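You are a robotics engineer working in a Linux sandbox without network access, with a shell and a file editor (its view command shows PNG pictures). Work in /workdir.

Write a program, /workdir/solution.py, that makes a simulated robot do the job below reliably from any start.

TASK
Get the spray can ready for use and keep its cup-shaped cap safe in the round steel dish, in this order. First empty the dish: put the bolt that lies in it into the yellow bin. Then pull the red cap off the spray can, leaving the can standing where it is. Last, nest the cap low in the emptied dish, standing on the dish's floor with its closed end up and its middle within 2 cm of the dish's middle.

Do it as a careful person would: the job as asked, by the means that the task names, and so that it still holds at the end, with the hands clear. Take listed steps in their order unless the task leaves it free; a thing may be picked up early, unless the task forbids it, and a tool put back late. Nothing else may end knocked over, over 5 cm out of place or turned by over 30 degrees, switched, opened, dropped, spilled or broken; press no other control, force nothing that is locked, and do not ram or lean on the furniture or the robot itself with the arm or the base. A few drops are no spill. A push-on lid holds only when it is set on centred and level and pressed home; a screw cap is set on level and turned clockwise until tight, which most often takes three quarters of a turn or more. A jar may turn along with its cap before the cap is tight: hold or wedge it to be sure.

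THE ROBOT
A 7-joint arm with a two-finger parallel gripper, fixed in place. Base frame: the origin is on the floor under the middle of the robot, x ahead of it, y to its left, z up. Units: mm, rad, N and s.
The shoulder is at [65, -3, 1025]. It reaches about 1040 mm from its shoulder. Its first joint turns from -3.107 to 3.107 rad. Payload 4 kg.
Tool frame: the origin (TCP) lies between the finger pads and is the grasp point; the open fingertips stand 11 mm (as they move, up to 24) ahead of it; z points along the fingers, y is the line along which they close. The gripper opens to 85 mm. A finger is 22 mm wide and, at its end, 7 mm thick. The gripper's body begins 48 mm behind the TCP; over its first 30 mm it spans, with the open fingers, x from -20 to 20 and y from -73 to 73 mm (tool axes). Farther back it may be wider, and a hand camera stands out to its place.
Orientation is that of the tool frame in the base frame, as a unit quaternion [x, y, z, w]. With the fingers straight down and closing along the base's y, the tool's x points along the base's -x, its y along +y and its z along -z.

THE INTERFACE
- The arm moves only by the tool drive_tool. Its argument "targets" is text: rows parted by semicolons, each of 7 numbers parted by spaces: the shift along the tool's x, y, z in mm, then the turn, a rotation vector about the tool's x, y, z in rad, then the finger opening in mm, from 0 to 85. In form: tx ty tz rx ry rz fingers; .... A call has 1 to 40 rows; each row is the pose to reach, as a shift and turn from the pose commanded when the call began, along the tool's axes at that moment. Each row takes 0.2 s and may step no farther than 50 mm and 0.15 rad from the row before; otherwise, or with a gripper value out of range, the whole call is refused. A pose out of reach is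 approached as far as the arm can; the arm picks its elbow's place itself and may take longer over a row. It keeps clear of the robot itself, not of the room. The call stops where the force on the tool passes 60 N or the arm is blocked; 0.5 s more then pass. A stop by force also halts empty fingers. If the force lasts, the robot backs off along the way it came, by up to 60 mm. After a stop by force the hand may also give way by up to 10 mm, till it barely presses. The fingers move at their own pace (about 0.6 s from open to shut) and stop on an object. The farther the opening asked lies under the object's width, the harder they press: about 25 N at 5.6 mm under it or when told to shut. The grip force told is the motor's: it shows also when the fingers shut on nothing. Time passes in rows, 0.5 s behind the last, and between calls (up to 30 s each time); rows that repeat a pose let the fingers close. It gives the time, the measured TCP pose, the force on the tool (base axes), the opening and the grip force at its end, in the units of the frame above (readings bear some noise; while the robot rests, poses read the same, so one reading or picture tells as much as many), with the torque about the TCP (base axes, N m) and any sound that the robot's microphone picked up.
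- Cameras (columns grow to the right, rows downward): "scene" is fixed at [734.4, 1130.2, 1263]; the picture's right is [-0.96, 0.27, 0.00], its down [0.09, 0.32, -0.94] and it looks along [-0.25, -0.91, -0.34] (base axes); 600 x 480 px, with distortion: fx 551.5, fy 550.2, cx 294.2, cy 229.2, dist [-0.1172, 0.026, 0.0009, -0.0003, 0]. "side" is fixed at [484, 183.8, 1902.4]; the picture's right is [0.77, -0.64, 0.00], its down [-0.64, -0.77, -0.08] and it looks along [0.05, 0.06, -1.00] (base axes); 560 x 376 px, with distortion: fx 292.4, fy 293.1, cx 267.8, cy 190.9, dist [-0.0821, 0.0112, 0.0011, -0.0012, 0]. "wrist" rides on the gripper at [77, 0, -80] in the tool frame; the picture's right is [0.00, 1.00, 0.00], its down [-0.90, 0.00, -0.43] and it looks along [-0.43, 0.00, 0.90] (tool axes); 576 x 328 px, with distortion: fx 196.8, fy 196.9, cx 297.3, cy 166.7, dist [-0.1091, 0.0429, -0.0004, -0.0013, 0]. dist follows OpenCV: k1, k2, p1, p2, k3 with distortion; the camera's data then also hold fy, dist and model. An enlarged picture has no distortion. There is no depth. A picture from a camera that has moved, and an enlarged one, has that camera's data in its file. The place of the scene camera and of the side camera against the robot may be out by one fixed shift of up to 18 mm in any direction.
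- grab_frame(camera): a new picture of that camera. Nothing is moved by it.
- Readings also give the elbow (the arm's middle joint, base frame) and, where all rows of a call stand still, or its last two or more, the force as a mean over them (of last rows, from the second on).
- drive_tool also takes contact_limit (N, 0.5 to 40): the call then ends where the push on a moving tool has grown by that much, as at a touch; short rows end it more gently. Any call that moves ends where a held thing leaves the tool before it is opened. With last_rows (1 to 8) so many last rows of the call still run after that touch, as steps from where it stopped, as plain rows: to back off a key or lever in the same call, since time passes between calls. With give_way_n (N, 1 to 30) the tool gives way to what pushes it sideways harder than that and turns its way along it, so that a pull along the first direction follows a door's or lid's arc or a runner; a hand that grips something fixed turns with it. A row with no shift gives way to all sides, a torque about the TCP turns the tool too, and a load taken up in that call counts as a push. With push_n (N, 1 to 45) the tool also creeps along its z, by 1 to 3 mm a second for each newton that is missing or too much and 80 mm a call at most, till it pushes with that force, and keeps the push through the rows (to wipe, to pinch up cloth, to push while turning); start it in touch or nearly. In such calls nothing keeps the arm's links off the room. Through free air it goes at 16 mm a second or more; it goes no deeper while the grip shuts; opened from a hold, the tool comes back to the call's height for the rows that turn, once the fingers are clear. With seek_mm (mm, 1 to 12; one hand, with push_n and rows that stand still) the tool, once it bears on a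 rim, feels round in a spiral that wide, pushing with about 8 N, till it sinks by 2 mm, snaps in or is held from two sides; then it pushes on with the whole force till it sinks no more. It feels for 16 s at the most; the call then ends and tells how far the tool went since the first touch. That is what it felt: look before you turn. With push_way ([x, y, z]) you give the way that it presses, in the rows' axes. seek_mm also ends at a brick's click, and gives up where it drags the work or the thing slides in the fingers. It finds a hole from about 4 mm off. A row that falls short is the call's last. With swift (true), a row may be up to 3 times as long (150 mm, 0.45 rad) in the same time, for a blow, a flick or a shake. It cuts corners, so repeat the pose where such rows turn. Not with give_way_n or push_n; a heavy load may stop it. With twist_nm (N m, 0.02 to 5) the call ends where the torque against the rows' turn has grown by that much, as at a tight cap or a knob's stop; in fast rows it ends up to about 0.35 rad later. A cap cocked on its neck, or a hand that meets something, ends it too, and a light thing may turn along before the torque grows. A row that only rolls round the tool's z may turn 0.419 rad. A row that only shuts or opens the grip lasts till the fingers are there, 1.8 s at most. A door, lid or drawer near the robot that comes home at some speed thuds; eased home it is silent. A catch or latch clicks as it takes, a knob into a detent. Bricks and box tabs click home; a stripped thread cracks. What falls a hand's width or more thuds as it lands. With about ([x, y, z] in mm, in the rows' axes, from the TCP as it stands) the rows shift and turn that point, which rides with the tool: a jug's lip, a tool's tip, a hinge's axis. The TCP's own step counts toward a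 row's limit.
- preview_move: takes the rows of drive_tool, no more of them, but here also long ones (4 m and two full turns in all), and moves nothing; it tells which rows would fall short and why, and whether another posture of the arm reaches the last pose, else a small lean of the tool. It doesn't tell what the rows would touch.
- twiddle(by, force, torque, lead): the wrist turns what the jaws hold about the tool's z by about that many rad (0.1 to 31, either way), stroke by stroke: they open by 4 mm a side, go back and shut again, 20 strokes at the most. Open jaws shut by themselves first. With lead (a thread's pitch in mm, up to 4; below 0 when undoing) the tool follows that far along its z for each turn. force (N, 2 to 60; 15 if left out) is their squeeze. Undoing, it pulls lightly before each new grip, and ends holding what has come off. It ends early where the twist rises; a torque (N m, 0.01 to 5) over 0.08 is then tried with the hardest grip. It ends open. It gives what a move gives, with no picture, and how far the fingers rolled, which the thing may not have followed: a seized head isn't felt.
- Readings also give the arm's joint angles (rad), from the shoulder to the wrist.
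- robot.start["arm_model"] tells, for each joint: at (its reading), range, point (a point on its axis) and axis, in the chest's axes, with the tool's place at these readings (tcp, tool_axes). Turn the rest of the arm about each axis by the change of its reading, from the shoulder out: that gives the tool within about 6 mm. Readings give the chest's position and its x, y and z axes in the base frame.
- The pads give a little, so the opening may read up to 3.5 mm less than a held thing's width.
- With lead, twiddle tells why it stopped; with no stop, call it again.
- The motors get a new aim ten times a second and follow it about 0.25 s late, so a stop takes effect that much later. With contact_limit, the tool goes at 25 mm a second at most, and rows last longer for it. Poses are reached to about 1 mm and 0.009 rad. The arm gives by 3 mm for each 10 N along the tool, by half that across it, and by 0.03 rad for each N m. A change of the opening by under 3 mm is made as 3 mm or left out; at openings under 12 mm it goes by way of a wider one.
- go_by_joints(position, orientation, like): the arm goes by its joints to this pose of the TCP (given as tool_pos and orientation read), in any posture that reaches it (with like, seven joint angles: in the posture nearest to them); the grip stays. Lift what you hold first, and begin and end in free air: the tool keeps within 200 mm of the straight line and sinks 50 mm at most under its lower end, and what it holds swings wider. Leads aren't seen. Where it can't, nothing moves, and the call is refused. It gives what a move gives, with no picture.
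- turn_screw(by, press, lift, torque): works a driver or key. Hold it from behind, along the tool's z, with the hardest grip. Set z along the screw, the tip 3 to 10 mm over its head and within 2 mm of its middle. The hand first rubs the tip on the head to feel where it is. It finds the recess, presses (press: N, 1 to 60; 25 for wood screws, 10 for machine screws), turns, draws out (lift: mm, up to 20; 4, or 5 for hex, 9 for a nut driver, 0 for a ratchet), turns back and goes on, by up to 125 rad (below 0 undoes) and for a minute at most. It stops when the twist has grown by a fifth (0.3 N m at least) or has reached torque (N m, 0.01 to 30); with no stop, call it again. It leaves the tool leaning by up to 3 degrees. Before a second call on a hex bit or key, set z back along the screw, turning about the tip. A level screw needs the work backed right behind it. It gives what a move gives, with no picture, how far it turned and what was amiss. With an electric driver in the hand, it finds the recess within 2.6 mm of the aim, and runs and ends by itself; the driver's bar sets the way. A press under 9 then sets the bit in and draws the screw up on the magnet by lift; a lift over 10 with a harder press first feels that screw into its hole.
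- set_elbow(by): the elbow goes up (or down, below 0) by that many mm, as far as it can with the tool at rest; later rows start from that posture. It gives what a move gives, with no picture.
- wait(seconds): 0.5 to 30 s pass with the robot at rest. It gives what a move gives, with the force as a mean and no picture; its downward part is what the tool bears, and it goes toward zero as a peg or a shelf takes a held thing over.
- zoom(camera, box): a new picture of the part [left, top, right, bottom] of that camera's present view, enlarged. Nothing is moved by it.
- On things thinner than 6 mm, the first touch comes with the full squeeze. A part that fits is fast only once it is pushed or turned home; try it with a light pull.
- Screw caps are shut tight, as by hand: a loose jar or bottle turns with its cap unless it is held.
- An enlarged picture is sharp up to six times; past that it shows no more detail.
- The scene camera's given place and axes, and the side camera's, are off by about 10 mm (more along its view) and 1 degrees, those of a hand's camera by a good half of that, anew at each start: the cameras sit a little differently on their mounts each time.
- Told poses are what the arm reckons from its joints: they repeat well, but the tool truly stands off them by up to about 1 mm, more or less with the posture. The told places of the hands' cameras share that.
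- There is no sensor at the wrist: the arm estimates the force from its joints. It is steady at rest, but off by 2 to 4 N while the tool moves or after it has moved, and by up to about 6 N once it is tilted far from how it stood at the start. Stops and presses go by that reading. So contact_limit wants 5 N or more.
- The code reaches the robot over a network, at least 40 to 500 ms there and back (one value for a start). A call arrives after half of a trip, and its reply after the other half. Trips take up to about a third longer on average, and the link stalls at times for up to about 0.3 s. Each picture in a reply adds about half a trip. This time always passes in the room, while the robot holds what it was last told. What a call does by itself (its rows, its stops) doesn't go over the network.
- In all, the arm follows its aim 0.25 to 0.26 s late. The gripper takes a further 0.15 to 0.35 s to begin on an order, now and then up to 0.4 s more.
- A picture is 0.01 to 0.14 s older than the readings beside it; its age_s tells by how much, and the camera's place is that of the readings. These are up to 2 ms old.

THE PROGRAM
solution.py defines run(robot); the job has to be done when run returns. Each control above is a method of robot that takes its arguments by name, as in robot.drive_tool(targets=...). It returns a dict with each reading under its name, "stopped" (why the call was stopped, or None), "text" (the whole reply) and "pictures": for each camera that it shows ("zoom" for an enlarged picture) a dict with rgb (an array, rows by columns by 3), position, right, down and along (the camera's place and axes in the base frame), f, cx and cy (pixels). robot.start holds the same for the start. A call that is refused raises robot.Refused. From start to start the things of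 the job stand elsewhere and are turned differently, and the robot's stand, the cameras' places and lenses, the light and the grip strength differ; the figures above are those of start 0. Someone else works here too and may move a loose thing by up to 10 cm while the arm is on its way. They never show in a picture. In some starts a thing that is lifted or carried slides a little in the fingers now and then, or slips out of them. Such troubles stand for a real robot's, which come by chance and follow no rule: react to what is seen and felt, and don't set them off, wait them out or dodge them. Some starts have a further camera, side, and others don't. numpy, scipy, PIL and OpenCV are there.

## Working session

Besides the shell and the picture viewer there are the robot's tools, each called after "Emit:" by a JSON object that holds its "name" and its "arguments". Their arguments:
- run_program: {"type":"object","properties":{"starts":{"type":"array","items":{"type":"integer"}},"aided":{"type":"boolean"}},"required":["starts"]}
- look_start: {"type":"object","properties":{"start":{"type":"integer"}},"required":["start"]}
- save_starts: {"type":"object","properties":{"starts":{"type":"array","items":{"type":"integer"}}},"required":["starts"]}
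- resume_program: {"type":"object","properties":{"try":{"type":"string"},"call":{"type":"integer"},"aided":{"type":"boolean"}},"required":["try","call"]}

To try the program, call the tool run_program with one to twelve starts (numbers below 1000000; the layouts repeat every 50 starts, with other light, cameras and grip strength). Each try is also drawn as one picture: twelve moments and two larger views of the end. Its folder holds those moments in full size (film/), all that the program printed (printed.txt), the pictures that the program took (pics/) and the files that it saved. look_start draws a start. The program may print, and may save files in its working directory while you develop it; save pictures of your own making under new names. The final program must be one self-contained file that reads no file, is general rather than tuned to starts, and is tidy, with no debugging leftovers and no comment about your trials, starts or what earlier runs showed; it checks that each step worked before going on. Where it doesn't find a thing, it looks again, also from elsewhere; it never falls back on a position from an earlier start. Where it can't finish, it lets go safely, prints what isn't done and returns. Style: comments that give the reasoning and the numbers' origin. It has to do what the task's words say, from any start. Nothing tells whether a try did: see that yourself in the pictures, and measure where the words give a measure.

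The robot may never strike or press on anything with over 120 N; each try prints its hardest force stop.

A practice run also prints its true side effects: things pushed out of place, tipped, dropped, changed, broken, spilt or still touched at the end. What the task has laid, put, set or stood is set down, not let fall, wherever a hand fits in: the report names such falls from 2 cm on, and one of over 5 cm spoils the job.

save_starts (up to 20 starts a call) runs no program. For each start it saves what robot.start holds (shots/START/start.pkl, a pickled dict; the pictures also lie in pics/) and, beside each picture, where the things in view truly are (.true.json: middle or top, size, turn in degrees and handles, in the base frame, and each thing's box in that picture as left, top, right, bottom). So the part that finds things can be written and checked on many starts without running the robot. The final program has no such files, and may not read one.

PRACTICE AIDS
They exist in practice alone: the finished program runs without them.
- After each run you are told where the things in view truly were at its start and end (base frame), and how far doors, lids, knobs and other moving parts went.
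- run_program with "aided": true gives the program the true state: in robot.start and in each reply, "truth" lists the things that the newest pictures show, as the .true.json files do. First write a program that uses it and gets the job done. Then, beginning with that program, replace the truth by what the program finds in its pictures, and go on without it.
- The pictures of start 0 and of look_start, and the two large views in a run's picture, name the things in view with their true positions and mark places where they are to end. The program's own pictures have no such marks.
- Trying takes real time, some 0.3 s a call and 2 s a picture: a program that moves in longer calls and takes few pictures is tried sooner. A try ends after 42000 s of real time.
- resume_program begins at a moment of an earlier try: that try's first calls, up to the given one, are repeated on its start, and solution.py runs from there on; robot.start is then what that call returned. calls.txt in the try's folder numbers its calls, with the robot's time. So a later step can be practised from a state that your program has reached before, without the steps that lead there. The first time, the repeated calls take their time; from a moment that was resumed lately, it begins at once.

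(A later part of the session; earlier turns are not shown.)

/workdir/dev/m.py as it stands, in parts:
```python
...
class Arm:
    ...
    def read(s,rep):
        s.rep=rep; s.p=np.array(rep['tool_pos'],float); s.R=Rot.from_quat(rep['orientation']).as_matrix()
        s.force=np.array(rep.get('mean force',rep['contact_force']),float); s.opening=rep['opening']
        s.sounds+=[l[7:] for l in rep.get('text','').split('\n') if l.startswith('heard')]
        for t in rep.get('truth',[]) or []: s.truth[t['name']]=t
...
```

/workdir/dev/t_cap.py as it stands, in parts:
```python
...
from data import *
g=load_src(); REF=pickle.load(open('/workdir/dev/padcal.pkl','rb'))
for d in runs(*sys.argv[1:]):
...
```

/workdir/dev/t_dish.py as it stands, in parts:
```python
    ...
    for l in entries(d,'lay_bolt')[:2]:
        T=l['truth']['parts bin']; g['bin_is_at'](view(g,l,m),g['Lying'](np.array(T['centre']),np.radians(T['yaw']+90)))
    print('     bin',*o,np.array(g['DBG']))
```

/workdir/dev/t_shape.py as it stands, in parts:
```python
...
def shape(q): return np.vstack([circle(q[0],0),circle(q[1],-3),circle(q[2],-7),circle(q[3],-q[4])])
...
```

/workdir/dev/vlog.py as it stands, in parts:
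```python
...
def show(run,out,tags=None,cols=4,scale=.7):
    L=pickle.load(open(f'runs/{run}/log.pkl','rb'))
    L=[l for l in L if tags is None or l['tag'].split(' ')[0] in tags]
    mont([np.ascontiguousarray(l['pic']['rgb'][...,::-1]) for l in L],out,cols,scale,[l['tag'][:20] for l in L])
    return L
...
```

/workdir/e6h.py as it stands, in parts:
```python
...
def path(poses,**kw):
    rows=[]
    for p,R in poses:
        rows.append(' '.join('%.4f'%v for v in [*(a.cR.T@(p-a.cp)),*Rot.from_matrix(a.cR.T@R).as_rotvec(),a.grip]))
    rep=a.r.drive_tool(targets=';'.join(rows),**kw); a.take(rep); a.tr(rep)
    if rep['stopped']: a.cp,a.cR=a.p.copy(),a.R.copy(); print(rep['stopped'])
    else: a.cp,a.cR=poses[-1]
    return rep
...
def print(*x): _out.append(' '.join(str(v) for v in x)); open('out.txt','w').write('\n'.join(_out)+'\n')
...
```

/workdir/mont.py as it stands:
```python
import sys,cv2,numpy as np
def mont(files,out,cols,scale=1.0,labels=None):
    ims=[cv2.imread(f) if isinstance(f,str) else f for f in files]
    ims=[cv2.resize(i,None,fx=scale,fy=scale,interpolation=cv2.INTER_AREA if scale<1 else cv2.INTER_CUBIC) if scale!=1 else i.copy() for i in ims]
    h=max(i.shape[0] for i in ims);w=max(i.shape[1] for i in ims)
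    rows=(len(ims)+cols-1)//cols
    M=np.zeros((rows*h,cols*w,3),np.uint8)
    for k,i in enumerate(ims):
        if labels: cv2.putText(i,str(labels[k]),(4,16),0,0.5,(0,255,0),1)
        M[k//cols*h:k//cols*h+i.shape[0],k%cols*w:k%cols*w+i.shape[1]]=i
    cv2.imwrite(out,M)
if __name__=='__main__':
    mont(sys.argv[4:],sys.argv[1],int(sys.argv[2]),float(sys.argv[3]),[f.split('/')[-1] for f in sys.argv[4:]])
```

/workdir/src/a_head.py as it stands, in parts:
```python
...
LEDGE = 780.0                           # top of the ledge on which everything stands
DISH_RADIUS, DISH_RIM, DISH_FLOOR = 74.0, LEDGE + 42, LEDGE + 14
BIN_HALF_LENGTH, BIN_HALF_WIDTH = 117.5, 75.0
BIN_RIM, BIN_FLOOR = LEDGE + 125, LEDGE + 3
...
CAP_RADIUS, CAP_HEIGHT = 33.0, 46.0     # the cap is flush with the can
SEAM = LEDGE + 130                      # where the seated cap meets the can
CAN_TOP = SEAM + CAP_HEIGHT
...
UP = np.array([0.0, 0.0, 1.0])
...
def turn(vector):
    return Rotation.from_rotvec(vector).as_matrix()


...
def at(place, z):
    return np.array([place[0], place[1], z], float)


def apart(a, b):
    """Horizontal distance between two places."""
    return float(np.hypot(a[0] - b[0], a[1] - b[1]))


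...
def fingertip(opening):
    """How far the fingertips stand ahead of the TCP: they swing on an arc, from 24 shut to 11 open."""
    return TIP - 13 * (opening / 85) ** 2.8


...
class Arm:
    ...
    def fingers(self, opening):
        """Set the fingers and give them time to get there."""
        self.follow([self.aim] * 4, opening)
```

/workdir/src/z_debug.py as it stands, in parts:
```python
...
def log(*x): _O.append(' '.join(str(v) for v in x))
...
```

View /workdir/v/a.png

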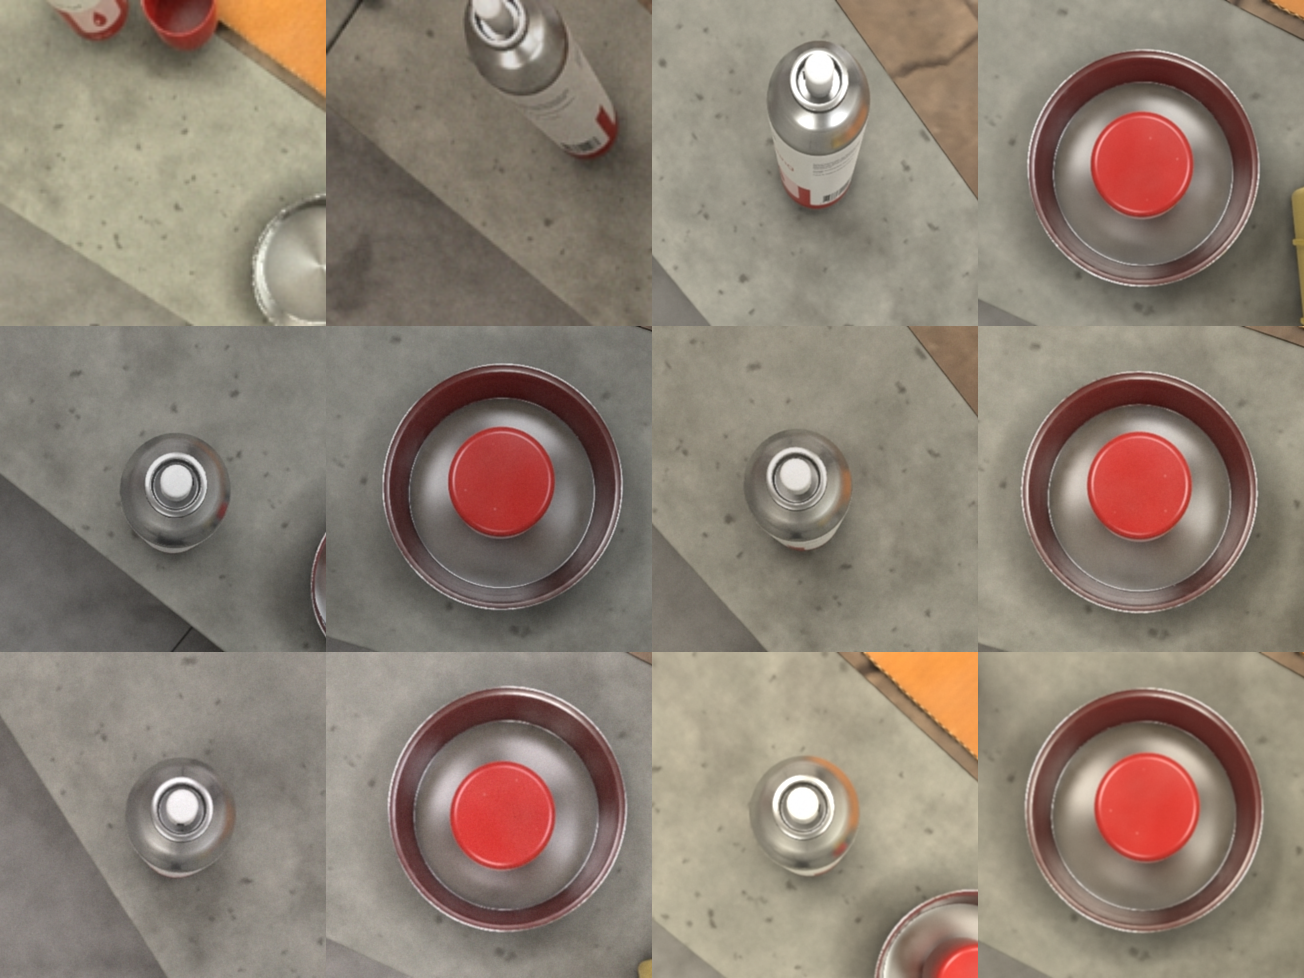

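```bash
cd /workdir && cp -r src src_v1 && cat > src/b_view.py <<'E'
# ---------------------------------------------------------------- seeing

Lying = namedtuple("Lying", "place azimuth")     # a long thing's middle and the way its axis points
Fallen = namedtuple("Fallen", "place axis")      # the loose cap's middle and the way its closed end faces


class View:
    """An enlarged (so undistorted) picture of the hand camera, with the mount's error taken out."""

    def __init__(self, picture, p, R, opening, mount, cast):
        self.rgb = picture["rgb"] / cast.astype(np.float32)
        self.p, self.R, self.opening = p, R, opening
        self.eye = np.array(picture["position"]) + R @ mount[:3]
        self.axes = turn(R @ mount[3:]) @ np.column_stack([picture[k] for k in ("right", "down", "along")])
        self.f, self.centre = picture["f"], np.array([picture["cx"], picture["cy"]])

    def pixels(self, points):
        d = (np.asarray(points) - self.eye) @ self.axes
        return self.f * d[..., :2] / np.maximum(d[..., 2:], 1.0) + self.centre

    def points(self, pixels, z):
        """Where the rays through the pixels meet the level z."""
        rays = ((np.asarray(pixels, float) - self.centre) / self.f) @ self.axes[:, :2].T + self.axes[:, 2]
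        return self.eye + rays * (z - self.eye[2]) / np.minimum(rays[..., 2:], -0.05)

    def mm_per_pixel(self, point):
        return (point - self.eye) @ self.axes[:, 2] / self.f

    def mask(self, corners):
        """The pixels covered by the convex body with these corners."""
        hull = cv2.convexHull(np.clip(self.pixels(corners), -9999, 9999).astype(np.int32))
        return cv2.fillConvexPoly(np.zeros(self.rgb.shape[:2], np.uint8), hull, 1) > 0

    def hand_mask(self):
        """The pixels covered by the fingers, their links and the palm, with a margin."""
        inner, tip = self.opening / 2 - 1.5, fingertip(self.opening) + 1.5
        parts = [[(12, side * y, z) for y in (inner, inner + 16) for z in (tip, tip - 45)] for side in (1, -1)]
        parts.append([(20, side * y, z) for side in (1, -1) for y, z in ((inner + 32, tip - 42), (80, -60), (80, -95))])
        return np.any([self.mask(self.p + np.vstack([part, np.multiply(part, [-1, 1, 1])]) @ self.R.T)
                       for part in parts], axis=0)


def sample(image, pixels):
    return ndimage.map_coordinates(image, [pixels[..., 1], pixels[..., 0]], order=1, mode="nearest")


def circle(radius, z=0.0, count=48):
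    angles = np.linspace(0, 2 * np.pi, count, endpoint=False)
    return np.column_stack([radius * np.cos(angles), radius * np.sin(angles), np.full(count, z)])


# Edges of a wide open finger, from its pad's face: start, end, the way to the lighter side, samples.
PAD_EDGES = (((11, 1.4, -25), (11, 1.4, 6), (0, 1, 0), 12),             # light carrier and dark pad
             ((11, 6.5, -25), (11, 6.5, -8), (0, -1, 0), 8),            # light carrier and dark link
             ((7.3, 2.4, -26.4), (7.3, 5.5, -26.4), (1, 0, 0), 6),      # the carrier's rear end
             ((-11, 0, -12), (-11, 0, 7), (-1, 0, 0), 9),               # the pad's far edge, before the floor
             ((-6.7, 0, 11.3), (6.7, 0, 11.3), (0, 0, 1), 9))           # the pad's tip


def find_mount(view):
    """The camera's shift and turn on its mount (tool axes) that lay PAD_EDGES on both fingers."""
    points = np.vstack([np.linspace(a, b, n) for a, b, _, n in PAD_EDGES]) + [0, view.opening / 2, 0]
    lighter = np.vstack([np.tile(way, (n, 1)) for _, _, way, n in PAD_EDGES])
    points, lighter = (np.vstack([v, v * [1, -1, 1]]) for v in (points, lighter))
    scale = view.mm_per_pixel(view.p)

    def contrast(image, shifts, rotation, width):
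        def pixels(q):
            return view.pixels(view.eye + (view.p - view.eye + (q - shifts[:, None]) @ view.R.T) @ turn(view.R @ rotation))

        on = pixels(points)
        aside = pixels(points + 0.1 * lighter) - on
        aside *= width / scale / np.linalg.norm(aside, axis=-1, keepdims=True)
        return np.tanh(2 * (sample(image, on + aside) - sample(image, on - aside))).mean(axis=1)

    def blurred(width):
        return cv2.GaussianBlur(np.log(view.rgb.mean(axis=2) + 15), (0, 0), max(0.6, 0.7 * width / scale))

    shifts = np.mgrid[-18:19:1.5, -15:16:1.5, -27:28:1.5].reshape(3, -1).T
    x = np.append(shifts[np.argmax(contrast(blurred(1.2), shifts, np.zeros(3), 1.2))], np.zeros(3))
    for width in (1.0, 0.5):            # the turn is counted in 0.01 rad, about its usual size
        image = blurred(width)
        fit = optimize.minimize(lambda x: 1e-3 * x[3:] @ x[3:] - contrast(image, x[None, :3], x[3:] / 100, width)[0],
                                x, options={"eps": 0.01, "maxiter": 60})
        x = fit.x
    return x / [1, 1, 1, 100, 100, 100] if fit.fun < -0.5 else None     # a true fit has a contrast near 0.7


E
cat > src/c_see.py <<'E'
# Coloured things are found by their outline: the hull of the thing's shape is laid on it.

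def colours(view):
    """Hue (0 for red, 0.45 for the orange mat, 0.8 for the bin), strength and depth of the warm colours."""
    r, g, b = cv2.GaussianBlur(view.rgb, (0, 0), 1.0).transpose(2, 0, 1)
    depth = r - np.minimum(g, b)
    return (g - b) / np.maximum(r - b, 1), depth / (r + 15), depth


def yellow_blobs(view):
    hue, strength, _ = colours(view)
    return blobs(view, (hue > 0.66) & (hue < 1.1) & (strength > 0.38), 1500)


def red_blobs(view):
    """All that is red, and then only the deeper red: the dish mirrors the cap in a dull one."""
    hue, strength, depth = colours(view)
    red = (np.abs(hue) < 0.2) & (strength > 0.3)
    if red.any():
        for share in (0, 0.35, 0.5, 0.65):
            yield from blobs(view, red & (depth > share * np.percentile(depth[red], 95)), 200)


def hull_distance(pixels, corners):
    """Distance of the pixels from the convex hull of the corners, below zero inside."""
    hull = corners[cv2.convexHull(corners.astype(np.float32), returnPoints=False)[:, 0]]
    edges = np.roll(hull, -1, axis=0) - hull
    normals = edges[:, ::-1] * [1, -1] / np.maximum(np.linalg.norm(edges, axis=1, keepdims=True), 1e-9)
    return np.max(pixels @ normals.T - np.sum(hull * normals, axis=1), axis=1)


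def blobs(view, mask, least):
    """The hull of each patch of the mask, largest first, with the free part of its outline.

    Where a patch meets the picture's border or the black hand, or is hollowed, its
    outline is that of whatever covers it and tells nothing of its own shape.
    """
    mask = cv2.morphologyEx(mask.astype(np.uint8), cv2.MORPH_OPEN, np.ones((3, 3), np.uint8))
    covered = cv2.dilate((view.hand_mask() & (mask == 0)).astype(np.uint8), np.ones((5, 5), np.uint8))
    covered[:3] = covered[-3:] = covered[:, :3] = covered[:, -3:] = 1
    contours = cv2.findContours(mask, cv2.RETR_LIST, cv2.CHAIN_APPROX_NONE)[0]
    for contour in sorted(contours, key=lambda c: cv2.contourArea(c, oriented=True))[:6]:
        points = contour[:, 0]
        if -cv2.contourArea(contour, oriented=True) >= least:       # a hole's area has the other sign
            outline = points[(covered[points[:, 1], points[:, 0]] == 0) & (hull_distance(points, points) > -2)]
            if len(outline) > 20:
                yield cv2.convexHull(contour), outline[::len(outline) // 120 + 1].astype(float)


def fit_outline(view, hull, outline, shape, guesses):
    """Best (x, y, azimuth) of a shape, the mean misfit in mm, and how well the two overlap."""
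    def corners(x):
        return shape @ turn(UP * x[2]).T + at(x, 0)

    best = min((optimize.least_squares(lambda x: hull_distance(outline, view.pixels(corners(x))), guess,
                                       loss="soft_l1", x_scale=[1, 1, 0.02], max_nfev=30)
                for guess in guesses), key=lambda fit: fit.cost)
    model, seen = view.mask(corners(best.x)), cv2.fillConvexPoly(np.zeros(view.rgb.shape[:2], np.uint8), hull, 1) > 0
    misfit = np.mean(np.abs(best.fun)) * view.mm_per_pixel(corners(best.x).mean(axis=0))
    return best.x, misfit, np.sum(seen & model) / np.sum(seen | model)


# The bin's corners; it is drawn in by 5 mm toward its foot.
BIN_SHAPE = np.array([(a * (BIN_HALF_LENGTH - inset), b * (BIN_HALF_WIDTH - inset), z)
                      for a in (1, -1) for b in (1, -1) for inset, z in ((6, LEDGE), (1, BIN_RIM))])

# The cap's red face about its middle, closed end up; the edge of that end is rounded.
CAP_SHAPE = np.vstack([circle(radius, CAP_HEIGHT / 2 - depth)
                       for radius, depth in ((27.7, 0), (31.4, 3), (31.9, 7), (31.6, CAP_HEIGHT + 1))])


def find_bin(view):
    for hull, outline in yellow_blobs(view):
        middle = view.points(hull[:, 0].mean(axis=0), LEDGE + 70)
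        guesses = [at(middle, azimuth) for azimuth in np.arange(8) * np.pi / 8]
        x, misfit, overlap = fit_outline(view, hull, outline, BIN_SHAPE, guesses)
        note("bin", x, misfit, overlap)
        if misfit < 4 and overlap > 0.8:
            return Lying(at(x, LEDGE), x[2])
    return None


def bin_is_at(view, known):
    """Whether the yellow outline still lies where the known place puts it."""
    corners = view.pixels(BIN_SHAPE @ turn(UP * known.azimuth).T + at(known.place, 0))
    for _, outline in yellow_blobs(view):
        misfit = np.percentile(np.abs(hull_distance(outline, corners)), 75) * view.mm_per_pixel(at(known.place, BIN_RIM))
        note("bin_is_at", misfit)
        return misfit < 5
    return False


def find_capped_can(view, near, span):
    """The cap's top on the can. The limits let a cap pass that sits loose and askew."""
    for hull, outline in red_blobs(view):
        middle = view.points(hull[:, 0].mean(axis=0), CAN_TOP - 15)
        if apart(middle, near) < span + 30:
            x, misfit, overlap = fit_outline(view, hull, outline, CAP_SHAPE + UP * (SEAM + CAP_HEIGHT / 2), [at(middle, 0)])
            note("capped", x, misfit, overlap)
            if misfit < 2.5 and overlap > 0.72 and apart(x, near) < span:
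                return at(x, CAN_TOP)
    return None


# Steel things have no colour of their own. They are found by their edges, in the
# picture laid flat on their level.

def flat_grid(middle, half, step):
    """A square of places round the middle, as complex numbers x + iy."""
    ticks = np.arange(-round(half / step), round(half / step) + 1) * step
    return middle[0] + ticks[None, :] + 1j * (middle[1] + ticks[:, None])


def edge_field(view, grid, z, hidden):
    """Edges on the level z: the size is 0 to 1, the phase twice the direction across the edge.

    Doubling the direction makes light-to-dark and dark-to-light alike, which reflections call for.
    Also returns where the level can be seen at all.
    """
    pixels = view.pixels(np.stack([grid.real, grid.imag, np.full(grid.shape, z)], axis=-1)).astype(np.float32)
    step = abs(grid[0, 1] - grid[0, 0])
    blur = max(0.8, 0.6 * step * view.f / (view.eye[2] - z))
    image = cv2.GaussianBlur(np.log(view.rgb[..., 1:].mean(axis=2) + 25), (0, 0), blur)
    image[hidden] = np.nan
    down, along = np.gradient(cv2.remap(image, pixels[..., 0], pixels[..., 1], cv2.INTER_LINEAR, borderValue=np.nan))
    seen = np.isfinite(along + down)
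    gradient = np.where(seen, along + 1j * down, 0)
    grain = 3 * np.percentile(np.abs(gradient[seen]), 30) if seen.any() else 0
    return gradient ** 2 / (np.abs(gradient) ** 2 + grain ** 2 + 0.035 ** 2), seen


def peak(grid, score, near, span):
    score = np.where(np.abs(grid - complex(near[0], near[1])) <= span, score, -np.inf)
    best = np.unravel_index(np.argmax(score), score.shape)
    return np.array([grid[best].real, grid[best].imag]), score[best]


def find_rings(view, near, span, rings, step):
    """Middle of level circles (radius, z) round one axis, and the share of them that shows as edges."""
    widest = max(radius for radius, _ in rings) + 2 * step
    grid, offsets = flat_grid(near, span + widest, step), flat_grid((0, 0), widest, step)
    hidden, score = view.hand_mask(), 0
    for radius, z in rings:
        band = np.exp(-((np.abs(offsets) - radius) / step) ** 2)
        field, ring = edge_field(view, grid, z, hidden)[0], band / band.sum() * np.exp(2j * np.angle(offsets))
        for part in (np.real, np.imag):
            score = score + cv2.filter2D(part(field).astype(np.float32), -1, part(ring).astype(np.float32))
    return peak(grid, score / len(rings), near, span)


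def find_dish(view, near, span):
    """By the inner and outer edge of its rolled rim and the edge of its floor."""
    place, score = find_rings(view, near, span, ((71, DISH_RIM), (DISH_RADIUS, DISH_RIM), (DISH_FLOOR_RADIUS, DISH_FLOOR)), 1.5)
    note("dish", place, score)
    return at(place, DISH_RIM) if score > 0.2 else None


def bolt_features(view, near, span, floor, dish, azimuths):
    step = 0.8
    grid = flat_grid(near, span + 45, step)
    wall = view.mask(at(dish, 0) + np.vstack([circle(77, DISH_RIM), circle(66, LEDGE)])) & ~(
        view.mask(at(dish, 0) + circle(60, DISH_FLOOR)) & view.mask(at(dish, 0) + circle(68, DISH_RIM)))
    field, seen = edge_field(view, grid, floor + 7, view.hand_mask() | wall)
    layers = np.dstack([np.abs(field) + 0.25 * ~seen, field.real, field.imag]).astype(np.float32)
    centre = len(grid) // 2
    for azimuth in azimuths:
        M = cv2.getRotationMatrix2D((centre, centre), np.degrees(azimuth), 1)
        busy, re, im = np.moveaxis(cv2.warpAffine(layers, M, grid.shape), -1, 0)
        cross = re * np.cos(2 * azimuth) + im * np.sin(2 * azimuth)
        along = busy - cross

        def zone(layer, x, y, length, width):
            mean = cv2.blur(layer, (int(length / step) | 1, int(width / step) | 1))
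            return np.roll(mean, (-round(y / step), -round(x / step)), axis=(0, 1))

        S = [zone(along, x, 0, 16, 11) for x in (-12, 4, 20)]
        F = dict(Smin=np.min(S, 0), Smean=np.mean(S, 0), Hmin=np.minimum(*(zone(busy, -25, y, 9, 4) for y in (-8, 8))),
                 Hx=zone(cross, -25, 0, 12, 17), E1=zone(along, 38, 0, 10, 18), E2=zone(along, -40, 0, 10, 20),
                 HS=np.maximum(*(zone(busy, -25, y, 10, 6) for y in (-15, 15))),
                 Lmin=np.minimum(*(zone(busy, 8, y, 44, 5) for y in (-11, 11))), Tx=zone(cross, 29, 0, 5, 8))
        yield azimuth, complex(*near[:2]) + (grid - complex(*near[:2])) * np.exp(1j * azimuth), F


def find_bolt(view, near, span, floor, dish):
    score, place, azimuth = max(((s, p, a) for a, grid, F in bolt_features(view, near, span, floor, dish, np.arange(48) * np.pi / 24)
                                 for p, s in [peak(grid, sum(W[k] * F[k] for k in W), near, span)]), key=lambda found: found[0])
    note("bolt", place, azimuth, score)
    return Lying(at(place, floor), azimuth) if score > W0 else None


W=dict(Smin=.6,Smean=.6,Hmin=.9,Hx=.55,E1=-.35,E2=-.25,HS=-.3); W0=1.4
E
sed -i 's/^DISH_RADIUS, DISH_RIM, DISH_FLOOR = .*/DISH_RADIUS, DISH_RIM = 74.0, LEDGE + 42\nDISH_FLOOR_RADIUS, DISH_FLOOR = 63.0, LEDGE + 14/' src/a_head.py
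cat > dev/data.py <<'E'
import sys,pickle,cv2,numpy as np,glob,os
sys.path.insert(0,'/workdir')
from mont import mont
np.set_printoptions(precision=2,suppress=True,linewidth=200)
DBG=[]
def load_src(see='see'):
    g={'note':lambda *a:DBG.append(a),'DBG':DBG}
    src=''.join(open(f'/workdir/src/{f}.py').read() for f in ('a_head','b_view','c_'+see,'d_job') if os.path.exists(f'/workdir/src/{f}.py'))
    exec(compile(src,'src','exec'),g); return g
def runs(*pre): return [d for p in pre for d in sorted(glob.glob(f'/workdir/runs/{p}*' if 'start' not in p else f'/workdir/runs/{p}'),key=lambda s:(s.split('_start')[0],int(s.split('_start')[1])))]
PAD=pickle.load(open('/workdir/dev/padcal.pkl','rb'))
def entries(d,tag=None):
    L=pickle.load(open(d+'/log.pkl','rb')); out=[]
    F=sorted(glob.glob(d+'/pics/*_zoom.png'),key=lambda f:int(f.split('/')[-1].split('_')[0]))
    F=F[len(F)-len(L):]
    if 'cast' not in L[0]:
        c=np.median(cv2.imread(F[0])[...,::-1].reshape(-1,3),axis=0); c=c/c.mean()
        for l in L: l['cast']=c; l['mount']=PAD[int(d.split('start')[1])]
    for l,f in zip(L,F):
        if tag is not None and not any(t in l['tag'] for t in ([tag] if isinstance(tag,str) else tag)): continue
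        l['file']=f; l['run']=d.split('/')[-1].replace('_start','_'); out.append(l)
    return out
def view(g,l,mount=None):
    pic=dict(l['pic']); pic['rgb']=cv2.imread(l['file'])[...,::-1]
    return g['View'](pic,l['p'],l['R'],l['opening'],l['mount'] if mount is None else mount,l['cast'])
def bgr(v): return np.ascontiguousarray(np.clip(v.rgb[...,::-1],0,255).astype(np.uint8))
def draw(im,px,col=(0,255,0),r=1):
    for u in np.reshape(px,(-1,2)):
        if np.all(np.abs(u)<5000): cv2.circle(im,(int(round(u[0])),int(round(u[1]))),r,col,-1) if r else im.__setitem__((int(np.clip(round(u[1]),0,im.shape[0]-1)),int(np.clip(round(u[0]),0,im.shape[1]-1))),col)
    return im
E
cat > dev/t_all.py <<'E'
import sys,time; sys.path.insert(0,'/workdir/dev')
from data import *
g=load_src()
for d in runs(*sys.argv[1:]):
    E=entries(d); l=E[0]; t=time.time(); m=g['find_mount'](view(g,l,np.zeros(6))); t=time.time()-t
    c=np.array([77,0,-80.]); err=lambda m:(m[:3]-np.cross(m[3:],c))
    o=['mount %s %.1fs cast %s'%(err(m)-err(l['mount']),t,l['cast'])]
    for l in entries(d,('survey','approach_cap','pry','lift_cap'))[:6]:
        v=view(g,l); DBG.clear(); T=np.array(l['truth']['lid']['centre']); c=g['find_capped_can'](v,T,400); ah=np.cross([0,0,1],l['R'][:,1])
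        o.append('None' if c is None else '%.1f,%.1f(%.2f,%d)'%((c-T)@ah,(c-T)@l['R'][:,1],DBG[-1][3],len(DBG)))
    print(d[-2:],*o); o=[]
    for l in entries(d,'survey')+entries(d,'search_bolt')[0:1]:
        v=view(g,l); DBG.clear(); b=g['find_bin'](v); T=l['truth']['parts bin']; ya=np.radians(T['yaw']+90)
        e=lambda x:'%.0f,%.0f,%.0f°'%((x[:2]-T['centre'][:2])@[np.cos(ya),np.sin(ya)],(x[:2]-T['centre'][:2])@[-np.sin(ya),np.cos(ya)],np.degrees(g['wrap'](2*(x[2]-ya))/2))
        o.append((' NONE ' if b is None else '')+(e(DBG[-1][1])+'(%.1f %.2f)'%DBG[-1][2:4] if DBG else ''))
    DBG.clear()
    for l in entries(d,'lay_bolt')[:2]:
        T=l['truth']['parts bin']; g['bin_is_at'](view(g,l),g['Lying'](np.array(T['centre']),np.radians(T['yaw']+90)))
    o.append(np.array([x[1] for x in DBG]))
    for l in entries(d,'survey')+entries(d,'search_bolt')[1:2]+entries(d,'nest_cap')[2:6:3]:
        v=view(g,l); T=np.array(l['truth']['parts dish']['top']); g['find_dish'](v,T+[9,7,0],400 if 'survey' in l['tag'] else 130); _,p,s=DBG[-1]
        o.append('| %.0f %.2f'%(g['apart'](p,T),s))
        if 'survey' in l['tag']: g['find_dish'](v,T+[0,400,0],330); f=DBG[-1][2]; g['find_dish'](v,T-[0,400,0],330); o.append('/%.2f'%max(f,DBG[-1][2]))
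    print('     bin',*o)
E
python dev/t_all.py 037 038
```

```text
t0 mount [-0.26  0.29  0.16] 0.6s cast [1.1  1.03 0.86] -2.3,2.0(0.97,1) -1.1,0.6(0.98,1) -1.4,0.6(0.97,1) -0.7,0.4(0.97,1) 0.1,0.3(0.98,1) 0.5,0.9(0.96,1)
     bin -2,-4,1°(3.9 0.93)  NONE 5,-2,2°(8.2 0.68) [2.78 3.06] | 3 0.44 /0.16 | 5 0.55 | 2 0.24 | 4 0.65
t1 mount [-0.15  0.11  0.33] 0.4s cast [1.09 1.03 0.89] -0.8,0.1(0.86,1) -0.2,0.3(0.95,1) -0.2,-0.0(0.97,1) -0.3,-0.7(0.99,1) -0.2,-1.1(0.98,1) 0.3,-0.7(0.98,1)
     bin -10,-7,2°(1.5 0.98)  NONE 36,40,-90°(0.7 0.67) [2.77 2.55] | 2 0.43 /0.26 | 0 0.52 | 0 0.26 | 2 0.62
t2 mount [-0.22 -0.08  0.06] 0.5s cast [1.13 1.01 0.86] 0.9,4.7(0.95,1) -1.8,1.7(0.96,1) -1.9,1.7(0.97,1) -1.0,1.8(0.97,1) -1.1,2.1(0.97,1) -1.1,1.7(0.99,1)
     bin -3,-3,1°(2.6 0.95) -2,-2,0°(2.2 0.96) [2.57 2.99] | 4 0.44 /0.21 | 4 0.52
t3 mount [-0.21  0.27  0.05] 0.4s cast [1.14 1.04 0.82] None -2.0,-0.3(0.93,1) -1.4,-0.2(0.95,1) -1.3,-0.5(0.97,1) -1.2,0.3(0.96,1) -1.5,1.6(0.97,1)
     bin  NONE -2,-6,1°(4.4 0.91)  NONE -25,51,71°(17.2 0.10) [2.97 2.64] | 3 0.43 /0.25 | 3 0.56 | 2 0.25 | 3 0.58
t4 mount [-0.33  0.23  0.09] 0.5s cast [1.13 1.02 0.85] -1.0,-1.0(0.89,1) -1.2,-0.5(0.96,1) -1.6,-0.4(0.97,1) -1.1,-0.6(0.98,1) -1.3,-0.3(0.97,1) -1.4,0.0(0.95,1)
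     bin -2,-1,-1°(1.9 0.84) -2,-1,-3°(2.2 0.96) [2.56 2.6 ] | 3 0.43 /0.21 | 3 0.52 | 1 0.24 | 3 0.55
t5 mount [-0.17  0.16  0.12] 0.4s cast [1.16 1.03 0.81] None None 1.4,-1.5(0.75,1) None -1.1,-2.0(0.98,1) -3.3,-4.3(0.90,1)
     bin  NONE 0,2,-3°(11.6 0.69)  NONE -0,-15,-0°(8.6 0.52) [2.42 1.99] | 2 0.39 /0.22 | 0 0.54 | 1 0.24 | 1 0.64
t6 mount [-0.27  0.25  0.26] 0.5s cast [1.06 1.05 0.89] -1.8,1.8(0.97,1) -0.7,1.3(0.98,1) -0.4,1.0(0.98,1) -0.4,0.9(0.98,1) -0.6,1.0(0.98,1) -1.1,-0.9(0.74,1)
     bin  NONE -5,-6,5°(4.2 0.87) -5,-1,0°(0.6 0.84) [2.14 2.49] | 2 0.42 /0.22 | 2 0.52 | 2 0.23 | 2 0.53
t7 mount [-0.1   0.25  0.21] 0.4s cast [1.11 1.05 0.84] None -2.5,1.1(0.92,1) -1.8,0.7(0.95,1) -1.5,0.4(0.97,1) -1.9,0.1(0.96,1) -1.3,-0.9(0.98,1)
     bin  NONE 11,-14,-3°(13.0 0.23) 3,-7,-0°(0.9 0.88) [3.05 2.96] | 4 0.39 /0.24 | 5 0.55 | 2 0.26 | 4 0.69
t8 mount [-0.02  0.19  0.08] 0.5s cast [1.13 1.03 0.84] 0.9,-1.8(0.76,1)
     bin -4,7,0°(2.1 0.95) 0,3,-1°(0.7 0.96) [] | 2 0.42 /0.23 | 2 0.54
t9 mount [-0.18 -0.03  0.01] 0.5s cast [1.12 1.04 0.84] None -1.2,1.3(0.93,1) -0.7,1.2(0.96,1) -0.6,0.9(0.97,1) -0.8,0.6(0.96,1) -0.1,0.1(0.98,1)
     bin  NONE -9,-12,7°(6.1 0.93)  NONE -10,-11,5°(14.8 0.34) [2.71 2.38] | 2 0.42 /0.23 | 2 0.54 | 0 0.23 | 2 0.54
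10 mount [-0.13  0.27  0.33] 0.5s cast [1.08 1.03 0.89] None 0.4,-0.3(0.94,1) 1.0,-0.3(0.95,1) 0.8,-0.4(0.97,1) -0.2,-0.7(0.95,1) -0.1,-1.0(0.97,1)
     bin 4,5,-1°(2.9 0.95) 6,5,-1°(2.9 0.95) [3.69 3.31] | 4 0.40 /0.23 | 2 0.53 | 3 0.25 | 2 0.64
11 mount [-0.11  0.3   0.31] 0.5s cast [1.13 1.03 0.84] None 1.7,-0.5(0.95,1) 1.5,-0.6(0.98,1) 1.0,-0.6(0.99,1) 0.6,-1.0(0.98,1) 1.0,0.3(0.97,1)
     bin -6,-7,1°(2.0 0.88)  NONE -5,-7,-1°(14.5 0.15) [2.38 2.42] | 3 0.41 /0.22 | 2 0.55 | 3 0.28 | 3 0.62
12 mount [-0.15  0.23 -0.09] 0.4s cast [1.15 1.07 0.78] None None None None None None
     bin  NONE 0,22,-0°(23.9 0.21)  NONE -17,-193,-89°(15.1 0.23) [3.89 4.02] | 5 0.43 /0.23 | 5 0.51 | 2 0.24 | 5 0.57
13 mount [-0.63 -0.03  0.07] 0.5s cast [1.14 1.06 0.8 ] -1.8,1.1(0.96,1) -0.9,-0.1(0.98,1) -0.5,-0.3(0.97,1) -0.4,-0.3(0.98,1) -0.5,-0.3(0.98,1) 0.4,0.3(0.97,1)
     bin 4,-1,-0°(2.6 0.97)  NONE -24,1,2°(7.1 0.89) [5.   4.25] | 3 0.41 /0.20 | 3 0.52
```

```bash
cd /workdir && ls src src_v1 && python - <<'E'
from dev.data import *
for d in runs('037','038')[:14]:
    E=entries(d); im=cv2.imread(E[0]['file'])[...,::-1].astype(float)
    m=np.median(im.reshape(-1,3),axis=0); ch=np.median((im/np.maximum(im.mean(2,keepdims=True),1)).reshape(-1,3),axis=0)
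    print(d[-11:],E[0]['file'].split('/')[-1],E[0]['tag'],len(E),m,m/m.mean(),ch,E[0]['cast'])
E
```

```text
src:
a_head.py
b_view.py
c_see.py
c_truth.py
d_job.py
z_debug.py

src_v1:
a_head.py
b_view.py
c_see.py
c_truth.py
d_job.py
z_debug.py
/037_start0 004_zoom.png survey 31 [123. 115.  96.] [1.1  1.03 0.86] [1.05 1.01 0.94] [1.1  1.03 0.86]
/037_start1 004_zoom.png survey 31 [108. 102.  88.] [1.09 1.03 0.89] [1.03 1.   0.96] [1.09 1.03 0.89]
/038_start2 004_zoom.png survey 33 [118. 106.  90.] [1.13 1.01 0.86] [1.09 1.01 0.9 ] [1.13 1.01 0.86]
/038_start3 004_zoom.png survey 31 [134. 123.  97.] [1.14 1.04 0.82] [1.07 1.01 0.91] [1.14 1.04 0.82]
/038_start4 004_zoom.png survey 35 [125. 113.  94.] [1.13 1.02 0.85] [1.08 1.01 0.9 ] [1.13 1.02 0.85]
/038_start5 004_zoom.png survey 31 [122. 109.  85.] [1.16 1.03 0.81] [1.05 0.99 0.95] [1.16 1.03 0.81]
/038_start6 004_zoom.png survey 31 [103. 102.  86.] [1.06 1.05 0.89] [1.01 1.02 0.97] [1.06 1.05 0.89]
/038_start7 004_zoom.png survey 31 [119. 112.  90.] [1.11 1.05 0.84] [1.04 1.01 0.95] [1.11 1.05 0.84]
/038_start8 004_zoom.png survey 44 [119. 108.  88.] [1.13 1.03 0.84] [1.06 1.   0.93] [1.13 1.03 0.84]
/038_start9 004_zoom.png survey 31 [123. 114.  92.] [1.12 1.04 0.84] [1.05 1.   0.94] [1.12 1.04 0.84]
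038_start10 004_zoom.png survey 31 [128. 122. 105.] [1.08 1.03 0.89] [1.   1.   0.99] [1.08 1.03 0.89]
038_start11 004_zoom.png survey 39 [150. 137. 111.] [1.13 1.03 0.84] [1.08 1.02 0.89] [1.13 1.03 0.84]
038_start12 004_zoom.png survey 31 [108. 101.  73.] [1.15 1.07 0.78] [1.03 1.01 0.95] [1.15 1.07 0.78]
038_start13 004_zoom.png survey 32 [147. 137. 104.] [1.14 1.06 0.8 ] [1.07 1.03 0.89] [1.14 1.06 0.8 ]
```

```bash
cd /workdir && cat > dev/t_col.py <<'E'
import sys; sys.path.insert(0,'/workdir/dev')
from data import *
g=load_src()
def cast(rgb):
    c=(rgb/np.maximum(rgb.mean(2,keepdims=True),1)).reshape(-1,3); s=np.ptp(c,axis=1)
    return np.median(c[s<0.4],axis=0)
for mode in (0,1):
  A=[]
  for d in runs(*sys.argv[1:]):
    l=entries(d)[0]; l['cast']=np.ones(3); v=view(g,l)
    if mode: l['cast']=cast(v.rgb); v=view(g,l)
    h,s,_=g['colours'](v); T=l['truth']; er=lambda m:cv2.erode(m.astype(np.uint8),np.ones((5,5)))>0
    cap=er(v.mask(g['CAP_SHAPE']+T['lid']['centre'])); b=T['parts bin']
    bn=er(v.mask(g['BIN_SHAPE']*[.9,.9,1]@g['turn'](np.array([0,0,np.radians(b['yaw']+90)])).T+[*b['centre'][:2],0]))&(s>.25)
    D=np.array(T['parts dish']['top']); mat=er(v.mask(np.array([(x,y,0) for x in (180,300) for y in (-300,200)])+g['at'](D,780)))&~(cv2.dilate(bn.astype(np.uint8),np.ones((41,41)))>0)&(s>.4)
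    led=er(v.mask(np.array([(x,y,0) for x in (-100,100) for y in (90,110)])+g['at'](D,780)))
    A.append([*np.percentile(h[cap],[3,97]),np.percentile(s[cap],3),*np.percentile(h[bn],[3,50,97]),np.percentile(s[bn],5),*np.percentile(h[mat],[3,50,97]),*l['cast']])
  A=np.array(A); print('cap h3 h97 s3 | bin h3 h50 h97 s5 | mat h3 h50 h97 | cast'); print(A.min(0)); print(np.median(A,0)); print(A.max(0))
E
python dev/t_col.py 037 038
```

```text
cap h3 h97 s3 | bin h3 h50 h97 s5 | mat h3 h50 h97 | cast
[-0.23  0.04  0.21  0.65  0.68  0.72  0.43  0.43  0.44  0.46  1.    1.    1.  ]
[0.   0.11 0.3  0.69 0.72 0.76 0.49 0.46 0.47 0.48 1.   1.   1.  ]
[0.07 0.19 0.47 0.74 0.78 0.83 0.57 0.48 0.49 0.52 1.   1.   1.  ]
cap h3 h97 s3 | bin h3 h50 h97 s5 | mat h3 h50 h97 | cast
[-0.36  0.02  0.16  0.7   0.74  0.78  0.36  0.45  0.47  0.48  1.    0.99  0.9 ]
[-0.12  0.06  0.29  0.72  0.75  0.79  0.46  0.45  0.47  0.49  1.05  1.01  0.94]
[-0.04  0.13  0.43  0.74  0.76  0.87  0.53  0.47  0.48  0.53  1.09  1.03  1.  ]
```

```bash
cd /workdir && python - <<'E'
import re
s=open('src/c_see.py').read()
s=s.replace('''def colours(view):
    """Hue (0 for red, 0.45 for the orange mat, 0.8 for the bin)''','''def find_cast(view):
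    """The camera's colour cast, from the nearly grey parts of the picture: ledge and floor."""
    tints = (view.rgb / np.maximum(view.rgb.mean(axis=2, keepdims=True), 1)).reshape(-1, 3)
    return np.median(tints[np.ptp(tints, axis=1) < 0.4], axis=0)


def colours(view):
    """Hue (0 for red, 0.47 for the orange mat, 0.75 for the bin)''')
s=s.replace("(hue > 0.66) & (hue < 1.1) & (strength > 0.38)","(hue > 0.65) & (hue < 1.1) & (strength > 0.31)")
s=s.replace("red = (np.abs(hue) < 0.2) & (strength > 0.3)","red = (hue > -0.5) & (hue < 0.18) & (strength > 0.27)")
open('src/c_see.py','w').write(s)
s=open('dev/data.py').read()
s=s.replace("c=np.median(cv2.imread(F[0])[...,::-1].reshape(-1,3),axis=0); c=c/c.mean()","c=cv2.imread(F[0])[...,::-1].reshape(-1,3).astype(float); c/=np.maximum(c.mean(1,keepdims=True),1); c=np.median(c[np.ptp(c,axis=1)<.4],axis=0)")
open('dev/data.py','w').write(s)
E
sed -i "s/o=\['mount.*/o=[]/; s/; t=time.time(); m=g\['find_mount'\].*//" dev/t_all.py; python dev/t_all.py 037 038 | cut -c1-150
```

```text
t0 -2.5,2.5(0.97,1) -1.3,0.6(0.99,1) -1.7,0.6(0.99,1) -1.0,0.4(0.98,1) 0.4,0.3(0.98,1) 0.8,0.8(0.95,1)
     bin 2,-3,1°(1.1 0.97) 1,-1,1°(0.6 0.87) [1.24 1.74] | 3 0.44 /0.16 | 5 0.55 | 2 0.23 | 4 0.65
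t1 -0.6,0.8(0.95,1) -0.2,0.3(0.98,1) -0.2,-0.0(0.98,1) -0.3,-0.7(0.99,1) -0.0,-1.1(0.99,1) 0.5,-0.8(0.97,1)
     bin -6,-4,-0°(1.1 0.98)  NONE 40,38,-90°(0.8 0.69) [1.97 1.69] | 2 0.43 /0.25 | 0 0.52 | 0 0.26 | 2 0.62
t2 0.9,4.5(0.97,1) -2.1,1.8(0.98,1) -2.1,1.7(0.98,1) -1.1,1.8(0.98,1) -1.0,2.1(0.97,1) -0.9,1.7(0.99,1)
     bin -2,-4,1°(1.2 0.96) -0,-3,0°(1.0 0.97) [1.03 1.5 ] | 4 0.44 /0.21 | 4 0.52
t3 -0.9,-1.0(0.96,1) -1.8,-0.4(0.99,1) -1.5,-0.2(0.99,1) -1.4,-0.5(0.99,1) -0.8,0.2(0.98,1) -1.1,1.5(0.97,1)
     bin 2,-4,0°(1.1 0.97) 4,-3,0°(0.7 0.92) [1.58 1.44] | 3 0.43 /0.25 | 3 0.56 | 2 0.25 | 3 0.58
t4 -1.3,-0.5(0.97,1) -1.5,-0.5(0.99,1) -1.7,-0.4(0.98,1) -1.2,-0.6(0.99,1) -1.1,-0.2(0.98,1) -1.7,-0.0(0.99,1)
     bin 2,-1,-0°(1.2 0.95) 2,0,-1°(1.3 0.98) [1.03 1.33] | 3 0.43 /0.21 | 3 0.52 | 1 0.24 | 3 0.55
t5 -1.0,2.1(0.96,1) 0.6,-1.3(0.98,1) -0.2,-1.6(0.98,1) -0.3,-1.6(0.98,1) -0.2,-2.0(0.96,1) 0.4,-1.1(0.93,1)
     bin 5,0,-0°(0.9 0.97) 4,3,-1°(0.9 0.97) [0.82 0.93] | 2 0.39 /0.22 | 0 0.54 | 1 0.24 | 1 0.63
t6 -2.5,1.8(0.96,1) -0.8,1.1(0.99,1) -0.6,0.9(0.99,1) -0.5,0.8(0.99,1) -0.3,0.8(0.98,1) -0.6,-1.2(0.75,1)
     bin -0,-1,1°(1.1 0.97) -1,-2,1°(1.1 0.94) [0.77 1.12] | 2 0.42 /0.22 | 2 0.52 | 2 0.23 | 2 0.53
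t7 -2.3,5.6(0.96,1) -2.4,1.1(0.99,1) -2.1,0.7(0.99,1) -1.7,0.4(0.99,1) -1.4,0.0(0.98,1) -0.8,-0.7(0.98,1)
     bin 3,-5,-0°(1.3 0.97) 1,-3,-0°(1.1 0.89) [0.74 1.03] | 4 0.39 /0.24 | 4 0.55 | 2 0.26 | 4 0.69
t8 -0.3,0.1(0.96,1)
     bin -2,1,-0°(1.0 0.98) -1,-0,-0°(0.5 0.98) [] | 2 0.42 /0.23 | 2 0.54
t9 -1.4,3.2(0.96,1) -1.1,1.3(0.99,1) -0.8,1.2(0.99,1) -0.7,0.9(0.99,1) -0.3,0.5(0.98,1) 0.3,0.1(0.98,1)
     bin -4,-4,1°(1.0 0.97) -2,-2,0°(1.1 0.98) [1.67 0.77] | 2 0.42 /0.23 | 2 0.54 | 0 0.23 | 2 0.54
10 0.2,0.9(0.95,1) 0.8,-0.3(0.98,1) 0.8,-0.3(0.99,1) 0.7,-0.5(0.99,1) 0.3,-0.7(0.97,1) 0.5,-1.0(0.99,1)
     bin 4,4,-0°(1.1 0.97) 1,5,0°(0.9 0.97) [1.78 1.77] | 4 0.40 /0.23 | 2 0.53 | 3 0.24 | 2 0.64
11 1.6,-1.2(0.77,1) 1.6,-0.4(0.98,1) 1.5,-0.6(0.98,1) 1.0,-0.6(0.98,1) 0.8,-1.0(0.98,1) 1.2,0.3(0.96,1)
     bin -1,-6,1°(1.4 0.96) 1,-5,0°(1.6 0.94) [0.96 0.83] | 3 0.41 /0.22 | 2 0.55 | 3 0.28 | 3 0.62
12 -3.5,2.8(0.96,1) -2.2,0.5(0.99,1) -1.6,0.0(0.99,1) -1.5,0.2(0.98,1) -0.8,-0.1(0.97,1) 0.1,-0.0(0.98,1)
     bin 1,2,1°(0.9 0.98) 0,4,1°(1.1 0.86) [0.93 1.61] | 5 0.43 /0.22 | 5 0.51 | 2 0.23 | 5 0.57
13 -2.2,1.2(0.96,1) -1.1,-0.3(0.99,1) -0.7,-0.4(0.99,1) -0.5,-0.4(0.99,1) -0.2,-0.5(0.98,1) 0.6,0.1(0.95,1)
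     bin -2,2,1°(1.4 0.96) -1,1,-0°(1.0 0.98) [2.04 1.66] | 3 0.41 /0.20 | 3 0.52
```

```bash
cd /workdir && python - <<'E'
from dev.data import *
g=load_src(); ims=[]
for d in runs('037','038_start6'):
    E=entries(d,'nest_cap'); ims+= [bgr(view(g,E[i])) for i in (0,2)]
mont(ims,'v/a.png',2,1)
E
```

```text
(no output)
```

View /workdir/v/a.png

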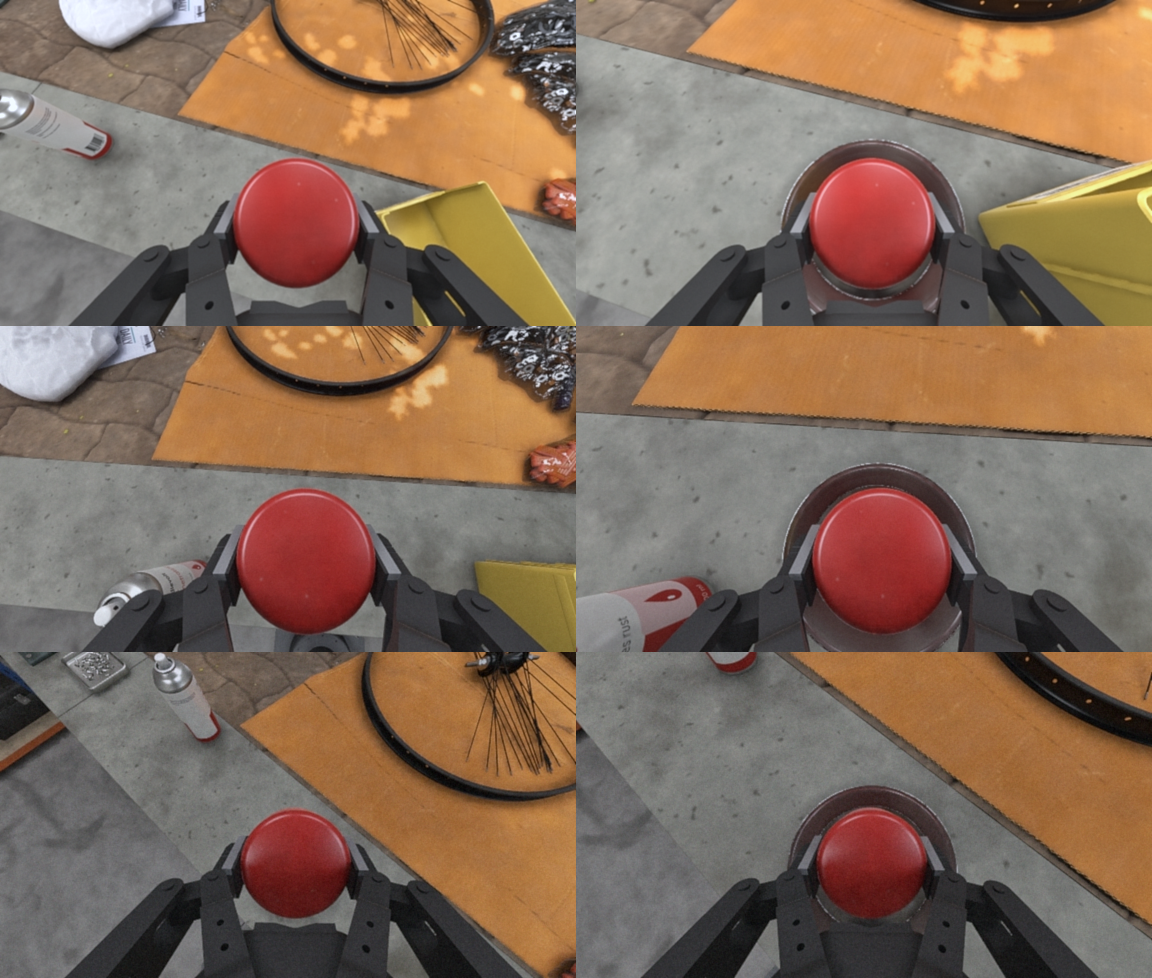

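```bash
cd /workdir && cat > dev/t_can.py <<'E'
import sys; sys.path.insert(0,'/workdir/dev')
from data import *
g=load_src(); RS=np.arange(5,37,.5); ZS=np.arange(896,946,2.); S=np.zeros((len(ZS),len(RS))); n=0
for d in runs('037','038'):
    E=entries(d,'nest_cap')
    if len(E)<6: continue
    for l in (E[-1],E[1]):
        v=view(g,l); T=np.array(l['truth']['penetrating oil can']['centre']); u=v.pixels(g['at'](T,925))
        if not(150<u[0]<426 and 40<u[1]<290): continue
        grid=g['flat_grid'](T,42,.7); o=grid-complex(*T[:2]); n+=1
        for i,z in enumerate(ZS):
            f=(g['edge_field'](v,grid,z,v.hand_mask())[0]*np.exp(-2j*np.angle(o))).real
            for j,r in enumerate(RS): w=np.exp(-((abs(o)-r)/.8)**2); S[i,j]+=(f*w).sum()/w.sum()
S/=n; print(n)
from scipy import ndimage
for i,j in zip(*np.where((S==ndimage.maximum_filter(S,(7,3)))&(S>.15))): print('z',ZS[i],'r',RS[j],round(S[i,j],2))
E
python dev/t_can.py
```

```text
20
z 896.0 r 21.0 0.24
z 900.0 r 25.0 0.23
z 904.0 r 31.5 0.3
z 918.0 r 25.0 0.26
z 922.0 r 9.0 0.38
z 926.0 r 14.5 0.55
z 930.0 r 23.5 0.19
z 936.0 r 8.0 0.47
```

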